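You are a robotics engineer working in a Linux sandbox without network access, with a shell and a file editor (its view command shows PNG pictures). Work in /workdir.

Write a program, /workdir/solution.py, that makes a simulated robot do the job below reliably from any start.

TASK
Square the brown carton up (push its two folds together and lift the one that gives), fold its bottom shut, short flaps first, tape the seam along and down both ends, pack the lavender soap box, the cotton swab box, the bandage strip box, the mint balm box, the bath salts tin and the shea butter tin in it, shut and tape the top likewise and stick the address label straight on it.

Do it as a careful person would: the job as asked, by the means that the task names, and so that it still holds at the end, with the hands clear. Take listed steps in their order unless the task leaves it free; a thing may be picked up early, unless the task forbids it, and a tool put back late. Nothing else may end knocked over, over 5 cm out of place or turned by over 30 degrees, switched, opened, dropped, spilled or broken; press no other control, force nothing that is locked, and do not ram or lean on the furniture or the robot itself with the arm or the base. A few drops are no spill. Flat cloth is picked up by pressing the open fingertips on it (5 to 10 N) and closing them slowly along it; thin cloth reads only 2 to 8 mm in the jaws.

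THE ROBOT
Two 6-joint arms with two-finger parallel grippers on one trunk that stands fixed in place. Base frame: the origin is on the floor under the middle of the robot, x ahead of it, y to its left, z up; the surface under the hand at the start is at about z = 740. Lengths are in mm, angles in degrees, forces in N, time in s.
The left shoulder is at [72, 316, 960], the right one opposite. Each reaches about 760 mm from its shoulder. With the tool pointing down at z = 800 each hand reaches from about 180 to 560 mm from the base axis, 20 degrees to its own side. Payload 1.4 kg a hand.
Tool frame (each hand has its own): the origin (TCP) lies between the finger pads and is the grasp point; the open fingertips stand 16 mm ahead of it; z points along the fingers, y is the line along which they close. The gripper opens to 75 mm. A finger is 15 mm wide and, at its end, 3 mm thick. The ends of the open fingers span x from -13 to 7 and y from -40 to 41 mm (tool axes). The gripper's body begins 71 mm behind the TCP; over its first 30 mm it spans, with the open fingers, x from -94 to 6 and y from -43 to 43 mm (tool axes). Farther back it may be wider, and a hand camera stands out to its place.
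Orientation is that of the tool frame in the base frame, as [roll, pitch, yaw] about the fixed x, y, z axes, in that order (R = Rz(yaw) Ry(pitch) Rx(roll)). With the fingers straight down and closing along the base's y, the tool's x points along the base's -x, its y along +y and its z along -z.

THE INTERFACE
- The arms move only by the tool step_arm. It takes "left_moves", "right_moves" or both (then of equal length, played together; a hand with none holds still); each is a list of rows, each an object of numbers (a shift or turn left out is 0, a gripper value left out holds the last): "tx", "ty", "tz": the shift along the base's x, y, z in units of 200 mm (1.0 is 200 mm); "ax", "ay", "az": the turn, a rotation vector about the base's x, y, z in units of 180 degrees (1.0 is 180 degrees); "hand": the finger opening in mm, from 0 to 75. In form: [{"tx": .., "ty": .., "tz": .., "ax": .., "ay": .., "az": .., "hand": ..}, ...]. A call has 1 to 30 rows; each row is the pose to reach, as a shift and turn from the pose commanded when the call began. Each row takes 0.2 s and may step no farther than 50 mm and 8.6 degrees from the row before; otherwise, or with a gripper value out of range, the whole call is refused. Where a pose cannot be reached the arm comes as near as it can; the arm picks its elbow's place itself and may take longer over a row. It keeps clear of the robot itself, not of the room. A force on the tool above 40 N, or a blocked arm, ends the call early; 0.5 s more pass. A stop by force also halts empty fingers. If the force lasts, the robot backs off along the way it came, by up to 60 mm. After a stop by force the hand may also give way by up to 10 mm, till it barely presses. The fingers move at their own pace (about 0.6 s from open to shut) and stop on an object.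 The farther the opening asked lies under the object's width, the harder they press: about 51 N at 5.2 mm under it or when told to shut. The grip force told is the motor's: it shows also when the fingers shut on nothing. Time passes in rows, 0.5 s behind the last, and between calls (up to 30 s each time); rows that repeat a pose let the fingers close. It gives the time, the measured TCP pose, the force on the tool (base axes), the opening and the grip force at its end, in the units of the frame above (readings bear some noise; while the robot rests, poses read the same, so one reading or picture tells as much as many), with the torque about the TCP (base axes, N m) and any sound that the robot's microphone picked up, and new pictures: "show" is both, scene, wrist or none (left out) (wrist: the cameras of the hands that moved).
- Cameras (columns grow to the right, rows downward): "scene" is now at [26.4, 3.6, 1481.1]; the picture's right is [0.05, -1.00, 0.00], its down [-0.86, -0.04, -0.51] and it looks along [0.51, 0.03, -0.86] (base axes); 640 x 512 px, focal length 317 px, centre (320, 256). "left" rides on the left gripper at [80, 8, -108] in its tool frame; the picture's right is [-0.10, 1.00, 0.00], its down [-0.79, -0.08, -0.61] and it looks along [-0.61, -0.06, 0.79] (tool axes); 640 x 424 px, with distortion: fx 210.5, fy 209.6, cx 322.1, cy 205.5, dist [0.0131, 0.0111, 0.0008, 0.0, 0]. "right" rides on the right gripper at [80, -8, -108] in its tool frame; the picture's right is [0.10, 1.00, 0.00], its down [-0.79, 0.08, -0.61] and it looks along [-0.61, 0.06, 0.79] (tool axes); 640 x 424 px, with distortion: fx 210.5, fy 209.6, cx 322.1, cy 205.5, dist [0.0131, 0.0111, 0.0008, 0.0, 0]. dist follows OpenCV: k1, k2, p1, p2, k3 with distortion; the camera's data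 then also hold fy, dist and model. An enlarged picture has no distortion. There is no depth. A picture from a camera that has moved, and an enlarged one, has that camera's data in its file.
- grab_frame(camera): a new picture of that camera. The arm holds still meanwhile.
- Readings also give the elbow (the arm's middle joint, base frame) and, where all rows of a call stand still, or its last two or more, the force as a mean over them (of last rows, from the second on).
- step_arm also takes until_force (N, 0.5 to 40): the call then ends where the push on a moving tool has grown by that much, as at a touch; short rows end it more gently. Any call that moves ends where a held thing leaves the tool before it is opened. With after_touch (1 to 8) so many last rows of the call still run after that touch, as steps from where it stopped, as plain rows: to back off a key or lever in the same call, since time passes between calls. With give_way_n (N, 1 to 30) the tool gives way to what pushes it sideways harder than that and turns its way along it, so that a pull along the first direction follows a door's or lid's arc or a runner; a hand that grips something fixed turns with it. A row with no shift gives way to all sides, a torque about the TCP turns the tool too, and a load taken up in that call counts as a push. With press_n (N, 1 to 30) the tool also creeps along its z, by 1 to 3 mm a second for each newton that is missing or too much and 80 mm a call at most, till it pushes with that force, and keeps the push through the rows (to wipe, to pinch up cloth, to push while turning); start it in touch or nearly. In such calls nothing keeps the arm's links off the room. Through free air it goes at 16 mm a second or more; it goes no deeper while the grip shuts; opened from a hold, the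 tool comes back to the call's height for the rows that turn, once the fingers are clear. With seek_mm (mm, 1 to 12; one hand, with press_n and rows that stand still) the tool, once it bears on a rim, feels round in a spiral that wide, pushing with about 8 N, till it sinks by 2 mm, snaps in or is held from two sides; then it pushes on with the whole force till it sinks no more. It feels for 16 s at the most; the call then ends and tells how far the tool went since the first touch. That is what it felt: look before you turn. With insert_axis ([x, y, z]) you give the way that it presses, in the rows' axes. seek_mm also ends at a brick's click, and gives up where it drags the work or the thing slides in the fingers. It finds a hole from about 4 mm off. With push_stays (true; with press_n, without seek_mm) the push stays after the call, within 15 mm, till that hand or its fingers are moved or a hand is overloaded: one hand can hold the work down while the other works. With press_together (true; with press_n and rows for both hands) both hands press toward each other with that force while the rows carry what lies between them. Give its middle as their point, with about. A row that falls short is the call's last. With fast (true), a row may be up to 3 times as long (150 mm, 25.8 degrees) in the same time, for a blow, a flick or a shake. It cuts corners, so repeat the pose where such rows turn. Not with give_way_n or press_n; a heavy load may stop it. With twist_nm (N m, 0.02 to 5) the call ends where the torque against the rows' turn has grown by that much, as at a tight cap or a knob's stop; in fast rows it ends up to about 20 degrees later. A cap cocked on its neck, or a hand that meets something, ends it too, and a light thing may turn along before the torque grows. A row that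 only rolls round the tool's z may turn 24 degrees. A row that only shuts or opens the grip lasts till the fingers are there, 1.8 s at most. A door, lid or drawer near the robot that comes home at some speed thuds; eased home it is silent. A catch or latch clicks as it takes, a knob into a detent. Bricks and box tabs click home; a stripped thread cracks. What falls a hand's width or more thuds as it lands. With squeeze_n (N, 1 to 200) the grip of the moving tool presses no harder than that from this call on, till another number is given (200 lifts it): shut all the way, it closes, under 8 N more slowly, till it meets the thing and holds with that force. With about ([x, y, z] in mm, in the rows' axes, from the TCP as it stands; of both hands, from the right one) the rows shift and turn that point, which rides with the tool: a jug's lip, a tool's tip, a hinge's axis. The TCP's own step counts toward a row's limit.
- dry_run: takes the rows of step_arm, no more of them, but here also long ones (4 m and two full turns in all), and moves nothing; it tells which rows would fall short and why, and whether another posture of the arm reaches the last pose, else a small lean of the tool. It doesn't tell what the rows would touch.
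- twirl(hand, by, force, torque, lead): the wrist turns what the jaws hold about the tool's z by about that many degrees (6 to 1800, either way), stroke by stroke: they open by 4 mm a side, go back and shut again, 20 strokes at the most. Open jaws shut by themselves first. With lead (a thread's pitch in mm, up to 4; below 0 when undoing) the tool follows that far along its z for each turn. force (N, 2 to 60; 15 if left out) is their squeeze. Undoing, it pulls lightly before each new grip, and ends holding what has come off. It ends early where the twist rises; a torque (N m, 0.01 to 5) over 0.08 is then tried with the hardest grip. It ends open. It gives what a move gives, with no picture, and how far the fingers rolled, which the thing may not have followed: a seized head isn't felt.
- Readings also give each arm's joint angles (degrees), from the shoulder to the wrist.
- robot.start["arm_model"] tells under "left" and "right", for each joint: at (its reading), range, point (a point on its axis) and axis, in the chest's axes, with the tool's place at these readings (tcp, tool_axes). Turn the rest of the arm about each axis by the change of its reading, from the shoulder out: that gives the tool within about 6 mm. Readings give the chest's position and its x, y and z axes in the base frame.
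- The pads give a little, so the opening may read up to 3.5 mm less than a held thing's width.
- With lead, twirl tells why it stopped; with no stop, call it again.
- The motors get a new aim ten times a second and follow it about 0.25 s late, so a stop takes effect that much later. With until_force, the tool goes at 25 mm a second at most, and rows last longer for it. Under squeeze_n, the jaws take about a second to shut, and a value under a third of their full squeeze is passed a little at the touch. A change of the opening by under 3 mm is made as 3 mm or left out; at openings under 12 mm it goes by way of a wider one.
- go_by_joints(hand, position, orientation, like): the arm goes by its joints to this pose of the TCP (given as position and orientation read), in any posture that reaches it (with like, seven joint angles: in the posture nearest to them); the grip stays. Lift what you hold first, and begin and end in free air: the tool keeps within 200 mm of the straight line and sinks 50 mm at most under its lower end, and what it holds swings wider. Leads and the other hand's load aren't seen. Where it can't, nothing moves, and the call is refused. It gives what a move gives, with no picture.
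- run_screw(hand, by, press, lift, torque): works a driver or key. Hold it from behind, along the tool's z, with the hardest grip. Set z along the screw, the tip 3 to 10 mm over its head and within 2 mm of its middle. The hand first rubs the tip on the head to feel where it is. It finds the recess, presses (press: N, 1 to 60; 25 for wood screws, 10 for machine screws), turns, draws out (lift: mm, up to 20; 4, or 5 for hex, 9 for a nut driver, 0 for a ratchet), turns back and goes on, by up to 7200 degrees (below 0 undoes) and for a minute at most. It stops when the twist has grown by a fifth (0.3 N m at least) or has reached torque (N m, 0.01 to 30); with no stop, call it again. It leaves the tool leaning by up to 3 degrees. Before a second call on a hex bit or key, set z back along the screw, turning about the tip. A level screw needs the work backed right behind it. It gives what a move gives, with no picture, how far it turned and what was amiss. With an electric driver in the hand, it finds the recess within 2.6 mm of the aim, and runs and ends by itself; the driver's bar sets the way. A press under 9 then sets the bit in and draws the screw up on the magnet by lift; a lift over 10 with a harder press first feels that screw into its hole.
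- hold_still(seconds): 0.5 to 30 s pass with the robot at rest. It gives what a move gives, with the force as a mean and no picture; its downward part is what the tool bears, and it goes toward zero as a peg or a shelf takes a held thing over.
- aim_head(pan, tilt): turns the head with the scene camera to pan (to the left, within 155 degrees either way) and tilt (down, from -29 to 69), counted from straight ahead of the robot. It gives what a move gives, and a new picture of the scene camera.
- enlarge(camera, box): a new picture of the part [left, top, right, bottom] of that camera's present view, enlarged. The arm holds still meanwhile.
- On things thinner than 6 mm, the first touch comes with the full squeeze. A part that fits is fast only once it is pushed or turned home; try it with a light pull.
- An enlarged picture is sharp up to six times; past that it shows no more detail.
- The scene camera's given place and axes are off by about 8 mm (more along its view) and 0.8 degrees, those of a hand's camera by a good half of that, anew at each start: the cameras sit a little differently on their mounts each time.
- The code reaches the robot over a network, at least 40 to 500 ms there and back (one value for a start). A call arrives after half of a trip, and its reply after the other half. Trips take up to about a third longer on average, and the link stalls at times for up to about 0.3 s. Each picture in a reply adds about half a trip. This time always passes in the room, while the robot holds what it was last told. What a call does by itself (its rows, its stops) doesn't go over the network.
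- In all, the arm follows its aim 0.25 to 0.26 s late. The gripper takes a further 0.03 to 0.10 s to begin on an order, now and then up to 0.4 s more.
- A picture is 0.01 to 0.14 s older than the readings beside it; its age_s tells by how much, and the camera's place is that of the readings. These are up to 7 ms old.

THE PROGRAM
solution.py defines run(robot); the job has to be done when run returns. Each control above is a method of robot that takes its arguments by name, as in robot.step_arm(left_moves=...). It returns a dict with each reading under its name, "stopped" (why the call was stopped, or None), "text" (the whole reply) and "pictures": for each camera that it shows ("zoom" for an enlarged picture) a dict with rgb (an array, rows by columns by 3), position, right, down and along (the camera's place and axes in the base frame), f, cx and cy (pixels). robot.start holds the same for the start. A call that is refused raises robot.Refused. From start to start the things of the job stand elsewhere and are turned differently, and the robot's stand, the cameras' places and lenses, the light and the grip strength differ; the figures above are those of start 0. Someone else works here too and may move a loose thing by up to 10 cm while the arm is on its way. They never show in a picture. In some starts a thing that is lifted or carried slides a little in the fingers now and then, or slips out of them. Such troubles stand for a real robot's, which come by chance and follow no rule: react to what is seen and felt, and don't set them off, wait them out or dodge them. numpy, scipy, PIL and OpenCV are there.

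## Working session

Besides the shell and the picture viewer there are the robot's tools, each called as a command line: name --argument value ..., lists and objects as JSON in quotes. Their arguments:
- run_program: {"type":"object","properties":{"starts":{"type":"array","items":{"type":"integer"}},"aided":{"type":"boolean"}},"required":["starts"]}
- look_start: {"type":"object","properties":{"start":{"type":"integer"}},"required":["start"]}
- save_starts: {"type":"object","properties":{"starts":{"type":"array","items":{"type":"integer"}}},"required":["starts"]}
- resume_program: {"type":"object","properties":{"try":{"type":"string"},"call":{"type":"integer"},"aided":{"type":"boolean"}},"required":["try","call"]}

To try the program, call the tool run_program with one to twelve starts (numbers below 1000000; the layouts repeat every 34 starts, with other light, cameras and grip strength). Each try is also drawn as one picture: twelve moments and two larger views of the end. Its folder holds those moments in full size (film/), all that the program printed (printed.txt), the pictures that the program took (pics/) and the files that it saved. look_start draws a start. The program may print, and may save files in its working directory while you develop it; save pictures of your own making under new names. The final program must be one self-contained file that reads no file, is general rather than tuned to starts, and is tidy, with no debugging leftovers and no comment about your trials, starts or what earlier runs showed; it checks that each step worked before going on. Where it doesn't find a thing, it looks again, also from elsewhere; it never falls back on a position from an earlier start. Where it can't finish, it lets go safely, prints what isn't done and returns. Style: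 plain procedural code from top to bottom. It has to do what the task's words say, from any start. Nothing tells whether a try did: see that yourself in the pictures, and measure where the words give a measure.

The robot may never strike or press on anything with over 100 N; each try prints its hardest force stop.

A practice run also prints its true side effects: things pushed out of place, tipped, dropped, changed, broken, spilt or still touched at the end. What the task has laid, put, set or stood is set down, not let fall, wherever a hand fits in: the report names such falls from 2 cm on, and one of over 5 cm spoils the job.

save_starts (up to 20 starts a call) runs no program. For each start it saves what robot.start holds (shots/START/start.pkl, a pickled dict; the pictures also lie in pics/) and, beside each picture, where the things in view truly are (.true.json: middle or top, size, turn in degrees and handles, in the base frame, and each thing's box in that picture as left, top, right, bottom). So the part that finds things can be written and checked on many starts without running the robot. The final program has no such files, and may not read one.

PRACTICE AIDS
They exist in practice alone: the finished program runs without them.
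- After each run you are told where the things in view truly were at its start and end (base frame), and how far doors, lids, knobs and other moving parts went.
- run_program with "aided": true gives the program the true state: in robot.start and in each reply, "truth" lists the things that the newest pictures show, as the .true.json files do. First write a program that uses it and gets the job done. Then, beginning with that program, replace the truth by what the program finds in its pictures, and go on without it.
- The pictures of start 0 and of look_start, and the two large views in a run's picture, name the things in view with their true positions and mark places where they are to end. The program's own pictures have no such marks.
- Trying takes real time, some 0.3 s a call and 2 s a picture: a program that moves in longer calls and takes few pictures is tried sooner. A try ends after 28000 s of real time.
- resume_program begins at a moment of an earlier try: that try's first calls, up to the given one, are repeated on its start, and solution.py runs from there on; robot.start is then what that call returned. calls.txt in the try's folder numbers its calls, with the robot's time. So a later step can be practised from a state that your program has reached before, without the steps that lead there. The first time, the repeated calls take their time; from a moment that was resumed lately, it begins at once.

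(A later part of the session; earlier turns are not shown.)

View /workdir/pics/m.png

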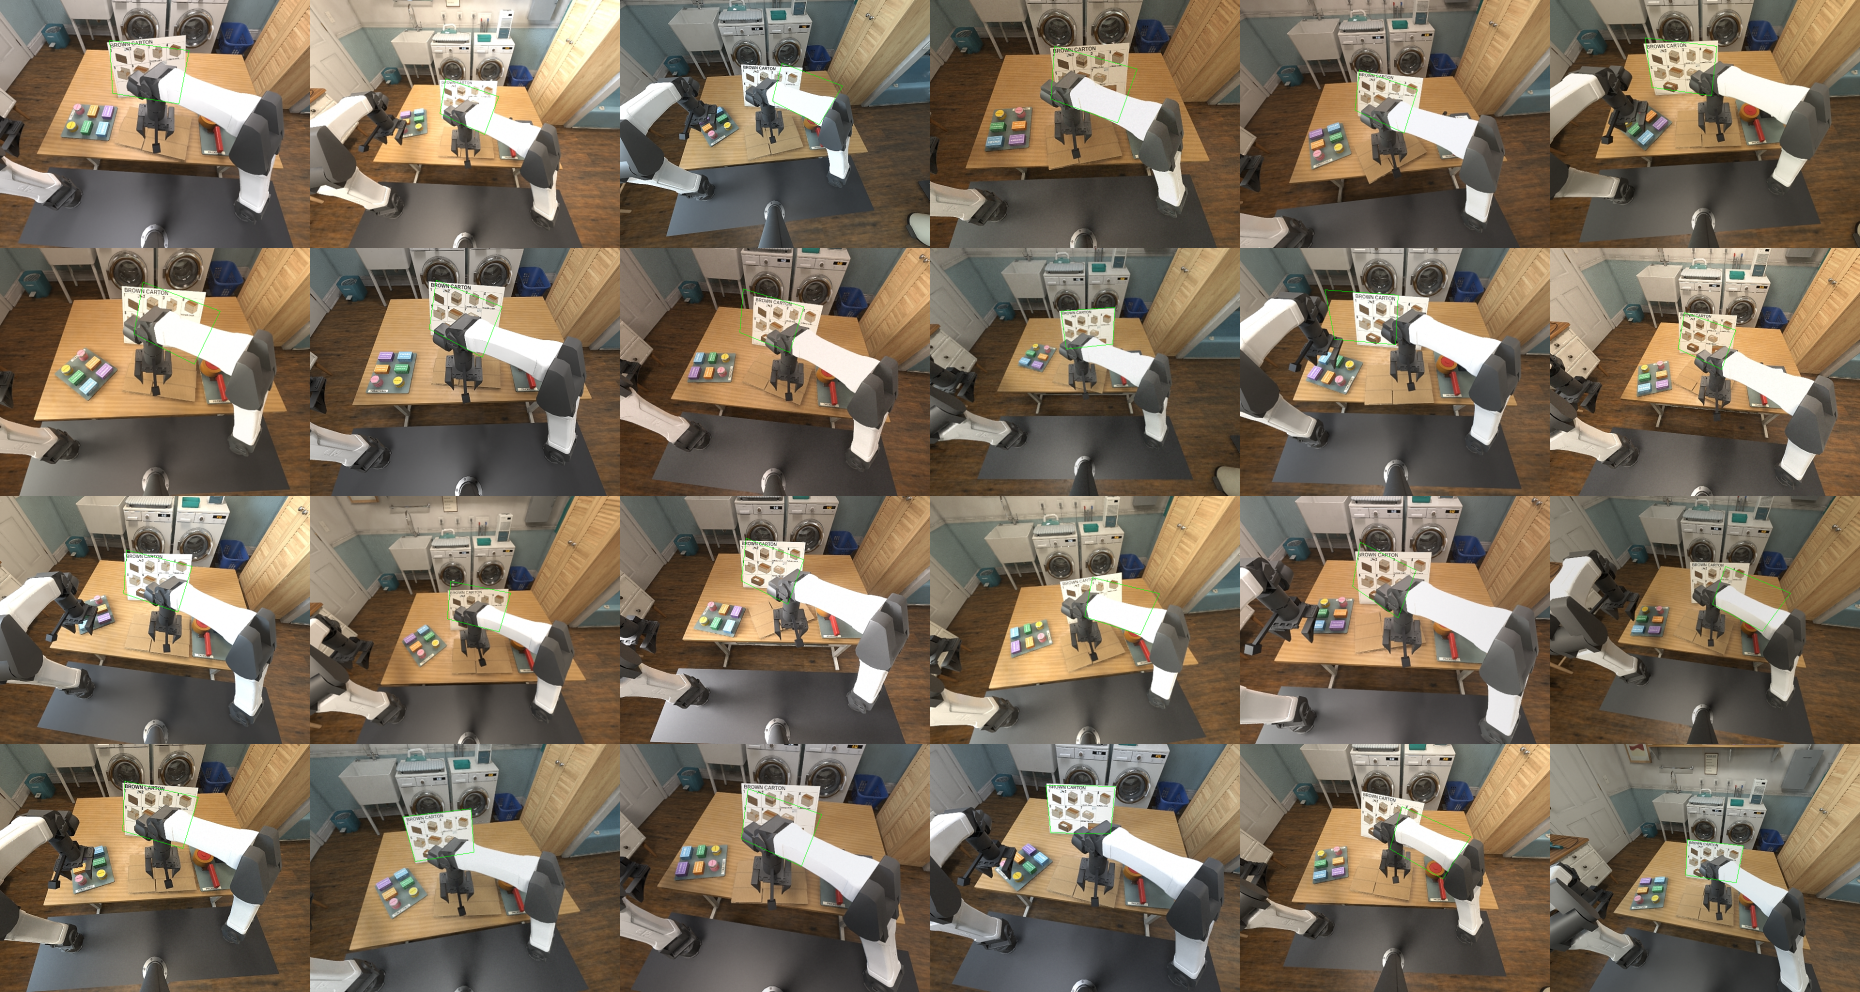

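```bash
cd /workdir; wc -l src/*.py
```

```text
  189 src/a_kin.py
  134 src/b_motion.py
  107 src/c_vision.py
  103 src/d_calib.py
  139 src/e_things.py
  116 src/f_square.py
  109 src/g_shut.py
  149 src/h_tape.py
   67 src/i_turn.py
  152 src/j_pack.py
  105 src/k_label.py
   26 src/mk.py
  127 src/y_dbg.py
   37 src/z_run.py
 1560 total
```

```bash
cd /workdir/src; cat a_kin.py b_motion.py
```

```text
"""Squares up a flat carton, shuts and tapes its bottom, packs six toiletries, shuts and tapes its top and labels it."""
import cv2
import numpy as np
from scipy.optimize import least_squares
from scipy.spatial.transform import Rotation

TABLE = 740.0
X, Y, Z = np.eye(3)
SIDE = {'left': 1.0, 'right': -1.0}
state = {}


class Trouble(Exception):
    """A step that has not worked and cannot be put right."""


# ---------------------------------------------------------------- geometry

def vec(*a):
    return np.array(a, float)


def norm(v):
    return float(np.linalg.norm(v))


def unit(v):
    return v / norm(v)


def cs(deg):
    return np.cos(np.radians(deg)), np.sin(np.radians(deg))


def wrapped(deg, period=360):
    return (deg + period / 2) % period - period / 2


def bearing(v):
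    return np.degrees(np.arctan2(v[1], v[0]))


def level(p, z):
    return vec(p[0], p[1], z)


def from_rotvec(deg):
    return cv2.Rodrigues(np.radians(deg))[0]


def rotvec(R):
    return np.degrees(Rotation.from_matrix(R).as_rotvec())


def rot(axis, deg):
    return from_rotvec(unit(axis) * deg)


def frame(yaw):
    """The long axis (u, to the right) and the short axis (v, away) of a thing that is turned by yaw."""
    c, s = cs(yaw)
    return vec(c, s, 0), vec(-s, c, 0)


def spot(box, along=0.0, across=0.0, height=0.0):
    """A point given in the axes of a box, which is a place and a yaw."""
    u, v = frame(box[1])
    return box[0] + along * u + across * v + height * Z


def partway(a, b, t):
    return a[0] + (b[0] - a[0]) * t, a[1] + (b[1] - a[1]) * t


def close_to(a, b, mm, deg):
    return norm((a[0] - b[0])[:2]) < mm and abs(wrapped(a[1] - b[1], 180)) < deg


def tool_axes(z, x):
    """The tool's orientation with the fingers along z and the camera's side toward x."""
    z = unit(z)
    x = unit(x - z * (x @ z))
    return np.column_stack([x, np.cross(z, x), z])


def slant(lean, yaw):
    """Fingers that lean from straight down toward the bearing yaw, the camera behind them."""
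    d = frame(yaw)[0]
    return tool_axes(cs(lean)[1] * d - cs(lean)[0] * Z, -cs(lean)[0] * d - cs(lean)[1] * Z)


def up(target, h):
    return target[0] + h * Z, target[1]


def between(a, b, t):
    return a[0] + (b[0] - a[0]) * t, from_rotvec(rotvec(b[1] @ a[1].T) * t) @ a[1]


# ---------------------------------------------------------------- the arms

LO, HI = vec(-148, -88, 2, -88, 2, -118), vec(173, 118, 175, 88, 178, 118)
SHOULDER_OUT, UPPER, FORE, FORE_OFF, WRIST, HAND = 20.0, 264.0, 245.0, 60.0, 73.7, vec(43.5, 0, 166.5)
STIFFNESS = vec(200, 350, 225, 14, 12, 10)
FINGERTIP = vec(0, 0, 16)
DOWN = slant(0, 0)
PARK = {hand: (vec(200, 520 * s, 1020), DOWN) for hand, s in SIDE.items()}
# An arm's errors: six joint offsets, the shift and the turn of its base, and the sag of its wrist.
AS_READ = np.zeros(13)


def arm_base(hand, errors):
    return vec(60, 300 * SIDE[hand], 960) + errors[6:9], from_rotvec(errors[9:12])


def chain(hand, q, errors=None):
    """Shoulder, elbow, the two wrist joints, TCP and tool axes for six motor angles."""
    errors = state['errors'][hand] if errors is None else errors
    s, (base, R) = SIDE[hand], arm_base(hand, errors)
    q = q + errors[:6]
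    R = R @ rot(Z, -s * q[0])
    shoulder = base + R @ vec(SHOULDER_OUT, 0, 0)
    R = R @ rot(Y, q[1])
    elbow = shoulder + R @ vec(0, 0, UPPER)
    R = R @ rot(Y, q[2])
    wrist = elbow + R @ vec(-FORE_OFF, 0, FORE)
    R = R @ rot(Y, q[3] + errors[12] * cs(q[1:4].sum())[1])
    heel = wrist + R @ vec(0, 0, WRIST)
    R = R @ rot(X, -s * (q[4] - 90)) @ rot(Z, -s * q[5])
    return shoulder, elbow, wrist, heel, heel + R @ HAND, R


def solve_arm(hand, target, errors=None):
    """The motor angles for a TCP pose, and the least distance to a joint limit in degrees (below 0: out of reach)."""
    errors = state['errors'][hand] if errors is None else errors
    s, (base, B) = SIDE[hand], arm_base(hand, errors)
    w = (target[0] - target[1] @ HAND - base) @ B
    A = rot(Z, -bearing(w)) @ B.T @ target[1]
    side = -np.degrees(np.arcsin(np.clip(A[1, 2], -1, 1)))
    pitch = wrapped(np.degrees(np.arctan2(A[0, 2], A[2, 2])) - 135) + 135
    roll = bearing(((rot(Y, pitch) @ rot(X, side)).T @ A)[:, 0])
    r, h = np.hypot(w[0], w[1]) - SHOULDER_OUT - WRIST * cs(pitch)[1], w[2] - WRIST * cs(pitch)[0]
    fore, reach = np.hypot(FORE, FORE_OFF), np.hypot(r, h)
    bend = np.arccos(np.clip((reach ** 2 - UPPER ** 2 - fore ** 2) / (2 * UPPER * fore), -1, 1))
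    q2 = np.degrees(np.arctan2(r, h) - np.arctan2(fore * np.sin(bend), UPPER + fore * np.cos(bend)))
    q3 = np.degrees(bend + np.arctan2(FORE_OFF, FORE))
    q4 = pitch - errors[12] * cs(pitch)[1] - q2 - q3
    q = vec(-s * bearing(w), q2, q3, q4, 90 - s * side, -s * roll) - errors[:6]
    return q, min(np.min(q - LO), np.min(HI - q), (UPPER + fore - 6 - reach) / 1.5)


def margin(hand, target):
    return solve_arm(hand, target)[1]


def eased(hand, target, spare=1.5):
    """The pose with the least change of the tool's roll and lean that the arm can reach."""
    (p, R), (q, room) = target, solve_arm(hand, target)
    if room >= spare:
        return target
    R = R @ rot(Z, SIDE[hand] * (q[5] - np.clip(q[5], LO[5] + spare + 1, HI[5] - spare - 1)))
    axis = np.cross(p - arm_base(hand, AS_READ)[0], Z)
    for lean in np.arange(0, 70, 0.5):
        for sign in (1, -1):
            if margin(hand, (p, rot(axis, sign * lean) @ R)) >= spare:
                return p, rot(axis, sign * lean) @ R
    return target


def braced(hand, target, loads):
    """The command that brings the soft arm onto the target under loads, given as (place, force on the tool)."""
    p, R = eased(hand, target)
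    q = solve_arm(hand, (p, R))[0]
    moved = [chain(hand, q + 0.01 * e)[4:] for e in np.eye(6)]
    p, R = chain(hand, q)[4:]
    work = [sum(f @ (a + B @ R.T @ (place - p) - place) for place, f in loads) for a, B in moved]
    torque = np.array(work) / np.radians(0.01) / 1000
    return chain(hand, q - np.degrees(torque / STIFFNESS))[4:]


def tip_pose(place, R, point=FINGERTIP):
    return place - R @ point, R


def pushing(hand, place, R, push):
    """The command with which the fingertips stay at a place and push with the given force."""
    return braced(hand, tip_pose(place, R), [(place, -push)])


# ---------------------------------------------------------------- moving

def motor_angles(hand):
    now = state['now']
    R = Rotation.from_euler('xyz', now[hand + '_orientation'], degrees=True).as_matrix()
    return solve_arm(hand, (vec(*now[hand + '_position']), R), AS_READ)[0]


def pose(hand):
    """Where the TCP truly is."""
    return chain(hand, motor_angles(hand))[4:]


def aim(hand):
    """Where the TCP was last told to be."""
    return chain(hand, state['aim'][hand])[4:]


def tip(hand):
    p, R = pose(hand)
    return p + R @ FINGERTIP


def gap(hand):
    return float(state['now'][hand + '_finger_gap'])


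def begin(robot):
    state.update(now=robot.start, errors={hand: AS_READ for hand in SIDE}, camera_error=np.zeros(6), heard='')
    state['aim'] = {hand: motor_angles(hand) for hand in SIDE}


def wait(robot, seconds):
    state['now'] = robot.hold_still(seconds=seconds)


def play(robot, rows, grips=None, **options):
    """Sends true poses, a list for each hand, in calls of 30 rows at most. Gives the reason if the arms were stopped."""
    angles = {hand: [solve_arm(hand, target)[0] for target in poses] for hand, poses in rows.items()}
    for first in range(0, len(next(iter(rows.values()))), 30):
        moves = {}
        for hand in rows:
            p0, R0 = chain(hand, state['aim'][hand], AS_READ)[4:]
            moves[hand + '_moves'] = []
            for q in angles[hand][first:first + 30]:
                p, R = chain(hand, q, AS_READ)[4:]
                row = dict(zip(('tx', 'ty', 'tz', 'ax', 'ay', 'az'), np.r_[(p - p0) / 200, rotvec(R @ R0.T) / 180].tolist()))
                if grips and hand in grips:
                    row['hand'] = float(np.clip(grips[hand], 0, 75))
                moves[hand + '_moves'].append(row)
        now = state['now'] = robot.step_arm(**moves, **options)
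        state['heard'] += str(now.get('heard', ''))
        stopped = now['stopped'] or next((key for key in now if 'out of reach' in key), None)
        for hand in rows:
            state['aim'][hand] = motor_angles(hand) if stopped else angles[hand][first:first + 30][-1]
        called(now, stopped)  # dbg
        if stopped:
            return stopped
    return None


def round_by_wrist(hand, a, b):
    """Eight poses from a to b. A wide turn goes the way that the wrist's joints allow."""
    qa, qb = solve_arm(hand, a)[0], solve_arm(hand, b)[0]
    if norm(rotvec(b[1] @ a[1].T)) < 50 and abs(qa[5] - qb[5]) < 90:
        return [between(a, b, t) for t in np.arange(1, 9) / 8]
    return [(a[0] + (b[0] - a[0]) * t, chain(hand, qa + (qb - qa) * t)[5]) for t in np.arange(1, 8) / 8] + [b]


def steps(a, b, mm, deg):
    return max(norm(b[0] - a[0]) / mm, norm(rotvec(b[1] @ a[1].T)) / deg, 1e-3)


def move(robot, left=None, right=None, mm=35.0, deg=7.0, rest=0, grips=None, **options):
    """Moves one hand or both through a pose or a list of poses, by mm and deg a row; two lists are played in step."""
    ways = {hand: [aim(hand)] + [eased(hand, target) for target in (way if isinstance(way, list) else [way])]
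            for hand, way in (('left', left), ('right', right)) if way is not None}
    count = max(len(way) for way in ways.values())
    for hand, way in ways.items():
        way += way[-1:] * (count - len(way))
        ways[hand] = way[:1] + [target for a, b in zip(way, way[1:]) for target in round_by_wrist(hand, a, b)]
    legs = 8 * (count - 1)
    length = np.cumsum([0] + [max(steps(way[i], way[i + 1], mm, deg) for way in ways.values()) for i in range(legs)])
    rows = {hand: [aim(hand)] for hand in ways}
    for u in np.interp(np.linspace(0, length[-1], int(np.ceil(length[-1])) + 1)[1:], length, np.arange(legs + 1)):
        i = min(int(u), legs - 1)
        ends = {hand: (rows[hand][-1], eased(hand, between(way[i], way[i + 1], u - i), 1.0)) for hand, way in ways.items()}
        parts = int(np.ceil(max(steps(a, b, 47, 8.1) for a, b in ends.values())))
        for hand, (a, b) in ends.items():
            rows[hand] += [between(a, b, (k + 1) / parts) for k in range(parts)]
    return play(robot, {hand: poses[1:] + poses[-1:] * rest for hand, poses in rows.items()}, grips, **options)


def move_both(robot, pose_of, way, **options):
    """Moves both hands through the poses that pose_of(hand, *w) gives for each w of the way."""
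    return move(robot, **{hand: [pose_of(hand, *w) for w in way] for hand in SIDE}, **options)


def grip(robot, hand, opening, **options):
    play(robot, {hand: [aim(hand)] * 2}, {hand: opening}, **options)
    return gap(hand)


def lag(hand, most=45.0):
    """The shift and turn by which the command leads the hand."""
    (p, R), (pa, Ra) = pose(hand), aim(hand)
    k = most / max(most, norm(pa - p))
    return k * (pa - p), k * rotvec(Ra @ R.T)


def shifted(target, bias):
    return target[0] + bias[0], from_rotvec(bias[1]) @ target[1]


def lead(robot, most=45.0, left=None, right=None, **options):
    """Moves like move(), the command leading by as much as the hand has lagged so far."""
    ways = {hand: [shifted(eased(hand, target), lag(hand, most)) for target in (way if isinstance(way, list) else [way])]
            for hand, way in (('left', left), ('right', right)) if way is not None}
    return move(robot, **ways, **options)


def bear_down(robot, hand, place, R, force):
    """Presses the fingertips on a level face; gives their place as felt."""
    for _ in range(2):
        move(robot, **{hand: pushing(hand, place, R, -force * Z)}, mm=7, rest=1)
        place = level(place, tip(hand)[2])
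    return place


def park(robot, *hands):
    """Takes the hands up and out of the head camera's way."""
    move(robot, **{hand: [up(aim(hand), max(0, 1020 - aim(hand)[0][2])), PARK[hand]] for hand in hands or SIDE}, mm=45, deg=8)
```

```bash
cd /workdir/src; cat c_vision.py d_calib.py e_things.py
```

```text
# ---------------------------------------------------------------- seeing

def corrected(picture, error):
    """A picture of the head camera with its place (eye) and axes (right, down, along) put right."""
    axes = from_rotvec(error[3:]) @ np.column_stack([picture[k] for k in ('right', 'down', 'along')])
    return {**picture, 'eye': picture['position'] + error[:3], 'axes': axes}


def project(view, points):
    d = (points - view['eye']) @ view['axes']
    return d[..., :2] / d[..., 2:] * view['f'] + [view['cx'] - 0.5, view['cy'] - 0.5]


def sighted(view, pixel, z):
    """The point at height z that a pixel shows."""
    ray = view['axes'] @ vec(pixel[0] + 0.5 - view['cx'], pixel[1] + 0.5 - view['cy'], view['f'])
    return view['eye'] + ray * (z - view['eye'][2]) / ray[2]


def px_per_mm(view, point):
    return view['f'] / ((point - view['eye']) @ view['axes'][:, 2])


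def look_wide(robot, pan=0, tilt=56):
    state['now'] = robot.aim_head(pan=pan, tilt=tilt)
    state['wide'] = state['now']['pictures']['scene']
    return corrected(state['wide'], state['camera_error'])


def look(robot, point, half):
    """An enlarged picture that reaches half mm to either side of a point."""
    wide = corrected(state['wide'], state['camera_error'])
    size = min(half * px_per_mm(wide, point), 319) * vec(1, 0.8)
    middle = np.clip(project(wide, point), size, vec(640, 512) - size)
    reply = robot.enlarge(camera='scene', box=[int(a) for a in (*(middle - size), *(middle + size))])
    looked(reply)  # dbg
    return corrected(reply['pictures']['zoom'], state['camera_error'])


def colours(view, points):
    """The colours that a picture shows at an array (rows, columns, 3) of points."""
    return cv2.remap(view['rgb'], project(view, points).astype('f4'), None, cv2.INTER_LINEAR)


def hsv(rgb):
    """Hue in degrees, saturation and brightness from 0 to 1."""
    return cv2.cvtColor(rgb.astype('f4') / 255, cv2.COLOR_RGB2HSV).transpose(2, 0, 1)


def patch(centre, yaw, length, width, step=2.0):
    """A level grid of points about a centre."""
    u, v = frame(yaw)
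    a, b = (np.arange(-size / 2, size / 2 + 0.01, step) for size in (length, width))
    return centre + a[:, None, None] * u + b[None, :, None] * v


def ring(*corners):
    return list(zip(corners, corners[1:] + corners[:1]))


def rectangle(length, width, z, along=0.0, across=0.0):
    return ring(*[(along + a * length / 2, across + b * width / 2, z) for a, b in ((-1, -1), (1, -1), (1, 1), (-1, 1))])


def circle(radius, z, along=0.0, across=0.0):
    return ring(*[(along + 1.02 * radius * cs(a)[0], across + 1.02 * radius * cs(a)[1], z) for a in range(0, 360, 30)])


def edge_scores(view, image, pieces, places, yaw, reach):
    """For each place of a thing, how clearly the picture shows its edges there, from 0 to 1."""
    points = pieces @ rot(Z, yaw).T
    ends = project(view, points[:, [0, -1]] + places.mean(0))
    across = (ends[:, 1] - ends[:, 0])[:, ::-1] * vec(1, -1)
    across *= reach / np.linalg.norm(across, axis=1, keepdims=True)
    pixels = project(view, places[:, None, None] + points)
    sides = [cv2.remap(image, (pixels + s * across[:, None]).reshape(len(places), -1, 2).astype('f4'), None,
                       cv2.INTER_LINEAR, borderMode=cv2.BORDER_REPLICATE) for s in (-1, 1)]
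    contrast = np.linalg.norm((sides[0] - sides[1]).reshape(*pixels.shape[:3], 3).mean(2), axis=2)
    return (contrast / (contrast + 0.15)).mean(1)


def fit_edges(view, edges, place, yaw, mm, deg):
    """Slides a thing's edges by up to mm (one figure, or one for x and y each) and turns them by up to deg about a guess,
    till they lie on those in the picture. Gives place, yaw and score."""
    pieces = []
    for a, b in np.array(edges, float):
        n = int(np.ceil(norm(b - a) / 45))
        pieces += list(np.linspace(a, b, 6 * n + 2)[1:-1].reshape(n, 6, 3))
    pieces, place, mm = np.array(pieces), level(place, 0), mm * np.ones(2)
    per_mm, scale = np.degrees(1 / np.linalg.norm(pieces[..., :2], axis=2).max()), px_per_mm(view, place + pieces.mean((0, 1)))
    picture, best = np.log(view['rgb'].astype('f4') + 12), [(0, place, yaw)]
    for step, keep in ((4, 5), (1.4, 2), (0.5, 1)):
        blur = max(0.8, 0.45 * step * scale)
        image, found = cv2.GaussianBlur(picture, (0, 0), blur), []
        grid = np.stack(np.meshgrid(*[step * np.arange(-n, n + 1) for n in np.ceil(mm / step - 0.2)], 0), -1).reshape(-1, 3)
        for _, p, a in best:
            for turn in np.linspace(-deg, deg, 2 * int(deg / step / per_mm + 0.9) + 1):
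                scores = edge_scores(view, image, pieces, p + grid, a + turn, 1.5 * blur)
                found += [(float(scores[i]), p + grid[i], a + turn) for i in np.argsort(-scores)[:12]]
        best = []
        for f in sorted(found, key=lambda f: -f[0]):
            if len(best) < keep and all(norm(f[1] - b[1]) + abs(f[2] - b[2]) / per_mm > 2.5 * step for b in best):
                best.append(f)
        mm, deg = step * (mm > 0), step * per_mm * (deg > 0)
    return best[0][1], best[0][2], best[0][0]


# ---------------------------------------------------------------- calibration

TABLE_DEPTH, TABLE_WIDTH = 860.0, 1196.0
FINGER = np.array([(x, y, z) for z, xs, ys in ((16, (-4.5, 6), (0, 3.3)), (-14, (-32, 5.3), (0, 8))) for x in xs for y in ys])
# The left hand's poses in front of the head camera (place, lean, bearing, roll); the right hand's mirror them.
SHOWS = ((470, 440, 930, 85, -30, 45), (300, 200, 1080, 85, -30, 45), (220, 200, 930, 65, -60, 45),
         (380, 0, 930, 85, -60, 45), (380, -100, 930, 85, -90, 45), (220, -100, 1080, 85, -120, 0),
         (300, -100, 930, 65, -120, 0), (220, 0, 930, 65, -120, 0), (220, 100, 930, 65, -90, 0),
         (220, 100, 1080, 65, -90, 0), (470, 440, 1000, 65, -30, -90), (380, 440, 1000, 45, -30, -90))
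# What to expect of the head camera's error and of each arm's, and by how much they may differ from that.
USUAL = np.r_[np.zeros(6), [0, 0.7, 0, 0, 0, 0, 0, 0, -3, 0, -1.3, 0, 0.75] * 2]
SPREAD = np.r_[5, 5, 8, 0.6, 0.6, 0.6, [0.7, 0.7, 0.7, 2, 2, 3, 7, 1.5, 1, 0.2, 0.3, 0.1, 0.15] * 2]


def table_edges(left, near, far):
    """Each edge of the table: the way across it, the way along it, where it lies, and its two ends."""
    right = left - TABLE_WIDTH
    return (Y, X, left, near, far), (Y, X, right, near, far), (X, Y, near, right, left), (X, Y, far, right, left)


def find_table_edges(view, table, reach):
    """Pixels on the table's edges, each with the number of its edge."""
    seen = []
    for i, (across, along, offset, first, last) in enumerate(table_edges(*table)):
        piece = [(TABLE * Z - 60 * along, TABLE * Z + 60 * along)]
        for s in np.linspace(first + 80, last - 80, 7):
            place, _, score = fit_edges(view, piece, offset * across + s * along, 0, reach * across[:2], 0)
            if score > 0.5:
                seen.append((i, project(view, level(place, TABLE))))
    return seen


def finger_marks(target, opening):
    p, R = target
    return np.array([p + R @ vec(-2, s * (opening / 2 + 2), 6) for s in (-1, 1)])


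def find_fingers(view, target, opening, reach):
    """The pixels of the two finger marks, found by the fingers' outlines; None where these do not show."""
    outlines = []
    for s in (-1, 1):
        points = target[0] + (FINGER + opening / 2 * Y) * vec(1, s, 1) @ target[1].T
        pixels = project(view, points)
        hull = cv2.convexHull(pixels.astype('f4'), returnPoints=False).ravel()
        outlines.append(np.array([(points[i], points[j]) for i, j in ring(*hull)
                                  if min(i, j) < 4 and norm(pixels[i] - pixels[j]) > 2.5 * px_per_mm(view, points[0])]))
    centre, seen = level(target[0], 0), []
    place, turn, _ = fit_edges(view, np.vstack(outlines) - centre, centre, 0, reach, 6)
    for outline, mark in zip(outlines, finger_marks(target, opening)):
        foot = level(mark, 0)
        found, _, score = fit_edges(view, outline - foot, place + rot(Z, turn) @ (foot - centre), turn, 4, 3)
        if score < 0.66:
            return None
        seen.append(project(view, level(found, mark[2])))
    return np.array(seen)


def fit_errors(wide, shows):
    """Finds the errors of the head camera and of both arms from the table's edges and the pictures of the fingers.
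    Gives the least number of pictures of one hand that agree with them."""
    def arm(x, hand):
        return x[6:19] if hand == 'left' else x[19:32]

    def misfit(x):
        rows = []
        for hand, q, opening, picture, seen in fingers:
            view, target = corrected(picture, x[:6]), chain(hand, q, arm(x, hand))[4:]
            a, b = (project(view, finger_marks(target, opening)) - seen) / px_per_mm(view, target[0])
            rows += [*(a + b) / 1.5, *(a - b) / 0.55]
        view, edges = corrected(wide, x[:6]), table_edges(*x[32:])
        rows += [(sighted(view, pixel, TABLE) @ edges[i][0] - edges[i][2]) / (1.0 if i < 2 else 3.0) for i, pixel in table]
        return np.r_[rows, (x[:32] - USUAL) / SPREAD]
    middle = fit_edges(wide, rectangle(TABLE_DEPTH, TABLE_WIDTH, TABLE), vec(720, 0), 0, 150, 0)[0]
    x = np.r_[USUAL, middle[1] + TABLE_WIDTH / 2, middle[0] - TABLE_DEPTH / 2, middle[0] + TABLE_DEPTH / 2]
    for reach in (36, 8):
        table = find_table_edges(corrected(wide, x[:6]), x[32:], reach + 8)
        fingers = [(hand, q, opening, picture, find_fingers(corrected(picture, x[:6]), chain(hand, q, arm(x, hand))[4:], opening, reach))
                   for hand, q, opening, picture in shows]
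        fingers = [f for f in fingers if f[-1] is not None]
        for loss in ('soft_l1', 'cauchy'):
            x = least_squares(misfit, x, loss=loss, f_scale=2, x_scale=np.r_[SPREAD, 5, 5, 5], max_nfev=25).x
    state.update(camera_error=x[:6], errors={hand: arm(x, hand) for hand in SIDE})
    agree = np.abs(misfit(x)[:4 * len(fingers)]).reshape(-1, 4).max(1) < 4
    say('errors', x[:6], x[6:19], x[19:32], x[32:], len(table))  # dbg
    return min(sum(ok for ok, f in zip(agree, fingers) if f[0] == hand) for hand in SIDE)


def calibrate(robot):
    """The motors' readings and the head camera's given place are both off: the camera watches the open fingers to put that right."""
    park(robot)
    wide, shows = look_wide(robot), []
    for lift in (0, 25):
        for hand, s in SIDE.items():
            for x, y, z, lean, yaw, roll in SHOWS:
                target = tip_pose(vec(x, s * y, z + lift), slant(lean, s * yaw) @ rot(Z, s * roll))
                move(robot, **{hand: target}, mm=45, deg=8, rest=2, grips={hand: 75})
                shows.append((hand, motor_angles(hand), gap(hand), look(robot, pose(hand)[0], 110)))
            park(robot, hand)
        if fit_errors(wide, shows) >= 7:
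            return
    raise Trouble('the head camera does not make out the fingers')


# ---------------------------------------------------------------- finding things

BOARD, FEEDER_TOP, GUN_LEVEL = TABLE + 9, TABLE + 84, TABLE + 38
LABEL = (114, 76)
# Each item: its size, its range of hues, and the saturation that it has at least.
ITEMS = {'lavender soap box': ((75, 50, 28), (250, 320), 0.25), 'cotton swab box': ((75, 50, 30), (178, 225), 0.3),
         'bandage strip box': ((70, 45, 26), (15, 43), 0.75), 'mint balm box': ((70, 40, 34), (105, 165), 0.45),
         'bath salts tin': ((46, 46, 48), (-40, 15), 0.3), 'shea butter tin': ((50, 50, 34), (42, 72), 0.65)}
LENGTH, WIDTH, FLAP = 224, 154, 76
BOTTOM_UP, UPRIGHT = 172, 98
# The carton's shapes. Lying: its size along u, along v and upward. Standing: the height of the upper flaps' hinges,
# and the angles of the short and the long flaps.
LYING = {'flat': (382, 248, 8), 'tube': (222, 248, 158), 'one end shut': (222, 174, 158)}
OPEN, CREASED, FOLDED, SHUT = (0, 0), (70, 0), (90, 51), (90, 90)


def search(robot, what, finder, centre, half):
    """Looks about a place till the finder makes the thing out; each time it looks farther round, and with the head turned."""
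    for pan, more in ((None, 0), (None, 100), (12, 160), (-12, 160)):
        if pan is not None:
            look_wide(robot, pan, 60)
        found = finder(look(robot, centre, half + more), more)
        if pan is not None:
            look_wide(robot)
        if found is not None:
            return found
    raise Trouble(f'{what} is not to be seen')


def colour_share(view, points, hues, saturation):
    """For each point, how well it has the given colour, from 0 to 1."""
    h, s, _ = hsv(colours(view, points))
    return ((h - hues[0]) % 360 < hues[1] - hues[0]) * np.clip(s / saturation, 0, 1) ** 3


def colour_spots(view, centre, half, hues, saturation):
    """The three places about a centre where a colour stands out most."""
    grid = patch(centre, 0, 2 * half, 2 * half)
    share = colour_share(view, grid, hues, saturation)
    spots = cv2.GaussianBlur(share, (0, 0), 7) - cv2.GaussianBlur(share, (0, 0), 25)
    peaks = (spots == cv2.dilate(spots, np.ones((21, 21)))) & (spots > 0.1)
    return grid[peaks][np.argsort(-spots[peaks])[:3]]


def solid(view, box, size, floor):
    """The edges of a box or tin that the camera can see, those of its top first."""
    foot = np.array(circle(size[0] / 2, floor) if size[0] == size[1] else rectangle(*size[:2], floor))
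    eye, rise = (view['eye'] - level(box[0], 0)) @ rot(Z, box[1]), size[2] * Z
    faces = [size[2] > 20 and unit(np.cross(b - a, rise)) @ unit(eye - a) > 0.06 for a, b in foot]
    return [*(foot + rise), *foot[faces], *[(a, a + rise) for i, (a, _) in enumerate(foot) if faces[i] != faces[i - 1]]]


def item_in(view, name, centre, half, floor=BOARD):
    """Place and yaw of an item that stands within half mm of a centre, or None."""
    size, hues, saturation = ITEMS[name]
    fits = []
    for seed in colour_spots(view, level(centre, floor + 0.6 * size[2]), half, hues, saturation):
        for guess, turn in [(0, 0)] if size[0] == size[1] else [(yaw, 15) for yaw in range(0, 180, 30)]:
            place, yaw, score = fit_edges(view, solid(view, (seed, guess), size, floor), seed, guess, 28, turn)
            share = np.mean([colour_share(view, patch(level(place, floor + h * size[2]), yaw, 0.7 * size[0], 0.7 * size[1]), hues, saturation)
                             for h in (0.2, 0.9)])
            fits.append((score * min(1, 0.7 + share), place, yaw, share))
    score, place, yaw, share = max(fits, key=lambda f: f[0], default=(0, None, None, 0))
    noted(name, place, yaw, score, share)  # dbg
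    return (place, yaw) if score > 0.52 and share > 0.04 else None


def find_item(robot, name, near, half):
    return search(robot, 'the ' + name, lambda view, more: item_in(view, name, near, half + more), level(near, BOARD + 30), half + 40)


def find_label(robot, near, half):
    """Place and yaw of the label on its feeder."""
    def finder(view, more):
        place, yaw, score = fit_edges(view, rectangle(*LABEL, FEEDER_TOP), near, 0, half + more, 12)
        _, saturation, _ = hsv(colours(view, patch(level(place, FEEDER_TOP), yaw, LABEL[0] - 10, LABEL[1] - 10)))
        noted('address label', place, yaw - 90, score)  # dbg
        return (level(place, FEEDER_TOP), yaw) if score > 0.75 and np.median(saturation) < 0.2 else None
    return search(robot, 'the label', finder, level(near, FEEDER_TOP), half + 80)


GUN_EDGES = rectangle(125, 22, GUN_LEVEL + 17, 2.5) + circle(53, GUN_LEVEL + 24, 129, 27) + circle(36, GUN_LEVEL + 24, 129, 27)


def handle_shows(view, gun):
    """Whether the free end of the gun's red handle is just where it should be."""
    red = [colour_share(view, patch(spot(gun, along, 0, 17), gun[1], length, 14), (-20, 15), 0.5).mean() for along, length in ((-35, 36), (-98, 16))]
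    say('  handle', *red)  # dbg
    return red[0] > 0.75 and red[1] < 0.3


def find_gun(robot, near, yaw):
    """Place of the middle of the gun's handle, and the bearing from there to its head."""
    def finder(view, more):
        place, turn, score = fit_edges(view, GUN_EDGES, near, yaw, 50 + more / 1.5, 12 + more / 4)
        red = colour_share(view, patch(level(place, GUN_LEVEL + 17), turn, 90, 12), (-20, 15), 0.5).mean()
        noted('red tape gun', place + rot(Z, turn) @ vec(93, 17, 0), turn, score, red)  # dbg
        return (level(place, GUN_LEVEL), turn) if score > 0.55 and red > 0.5 else None
    return search(robot, 'the tape gun', finder, level(near, GUN_LEVEL) + 70 * frame(yaw)[0], 210)


def carton_edges(view, box, shape):
    if shape == 'flat':
        slots = [((x, 50 * end, TABLE + 8), (x, 122 * end, TABLE + 8)) for x in (-40, -34) for end in (-1, 1)]
        return solid(view, box, LYING[shape], TABLE) + slots
    if shape in LYING:
        return solid(view, box, LYING[shape], TABLE)
    height, (short, long) = shape
    edges = solid(view, box, (LENGTH, WIDTH, height), TABLE)
    hinges, edges = edges[:4], edges[4:]
    for (a, b), angle, lower in zip(hinges, (long, short) * 2, (0, 4) * 2):
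        a, b = a + 4 * unit(b - a) - lower * Z, b - 4 * unit(b - a) - lower * Z
        flap = FLAP * (cs(angle)[0] * Z + cs(angle)[1] * unit(np.cross(Z, b - a)))
        edges += [(a, b)] * (angle > 30) + [(a, a + flap), (a + flap, b + flap), (b + flap, b)] * (angle < 65)
    return edges


def carton_in(view, shape, box, mm, deg, shear=0.0):
    """The carton's place and yaw near a guess, and how well the shape fits. Shear shifts its back wall along u."""
    for reach in ((mm, deg), (4, 2)):
        edges = np.array(carton_edges(view, box, shape))
        edges[..., 0] += shear * (edges[..., 2] - TABLE if shape in LYING else edges[..., 1]) / WIDTH
        place, yaw, score = fit_edges(view, edges, *box, *reach)
        box = level(place, TABLE), yaw
    return box, score


def find_carton(robot, shape, mm=50, deg=16):
    """Looks where the carton has got to, and keeps that in mind."""
    def finder(view, more):
        box, score = max((carton_in(view, shape, state['carton'], mm + more / 2, deg + more / 5, shear)
                          for shear in ((0,) if shape in LYING else (0, 8))), key=lambda fit: fit[1])
        noted(shape, *box, score)  # dbg
        return box if score > (0.4 if shape == 'flat' else 0.46) else None
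    height = LYING[shape][2] if shape in LYING else shape[0] + FLAP
    state['carton'] = search(robot, 'the carton', finder, spot(state['carton'], height=height / 2), 220 + mm)
    return state['carton']
```

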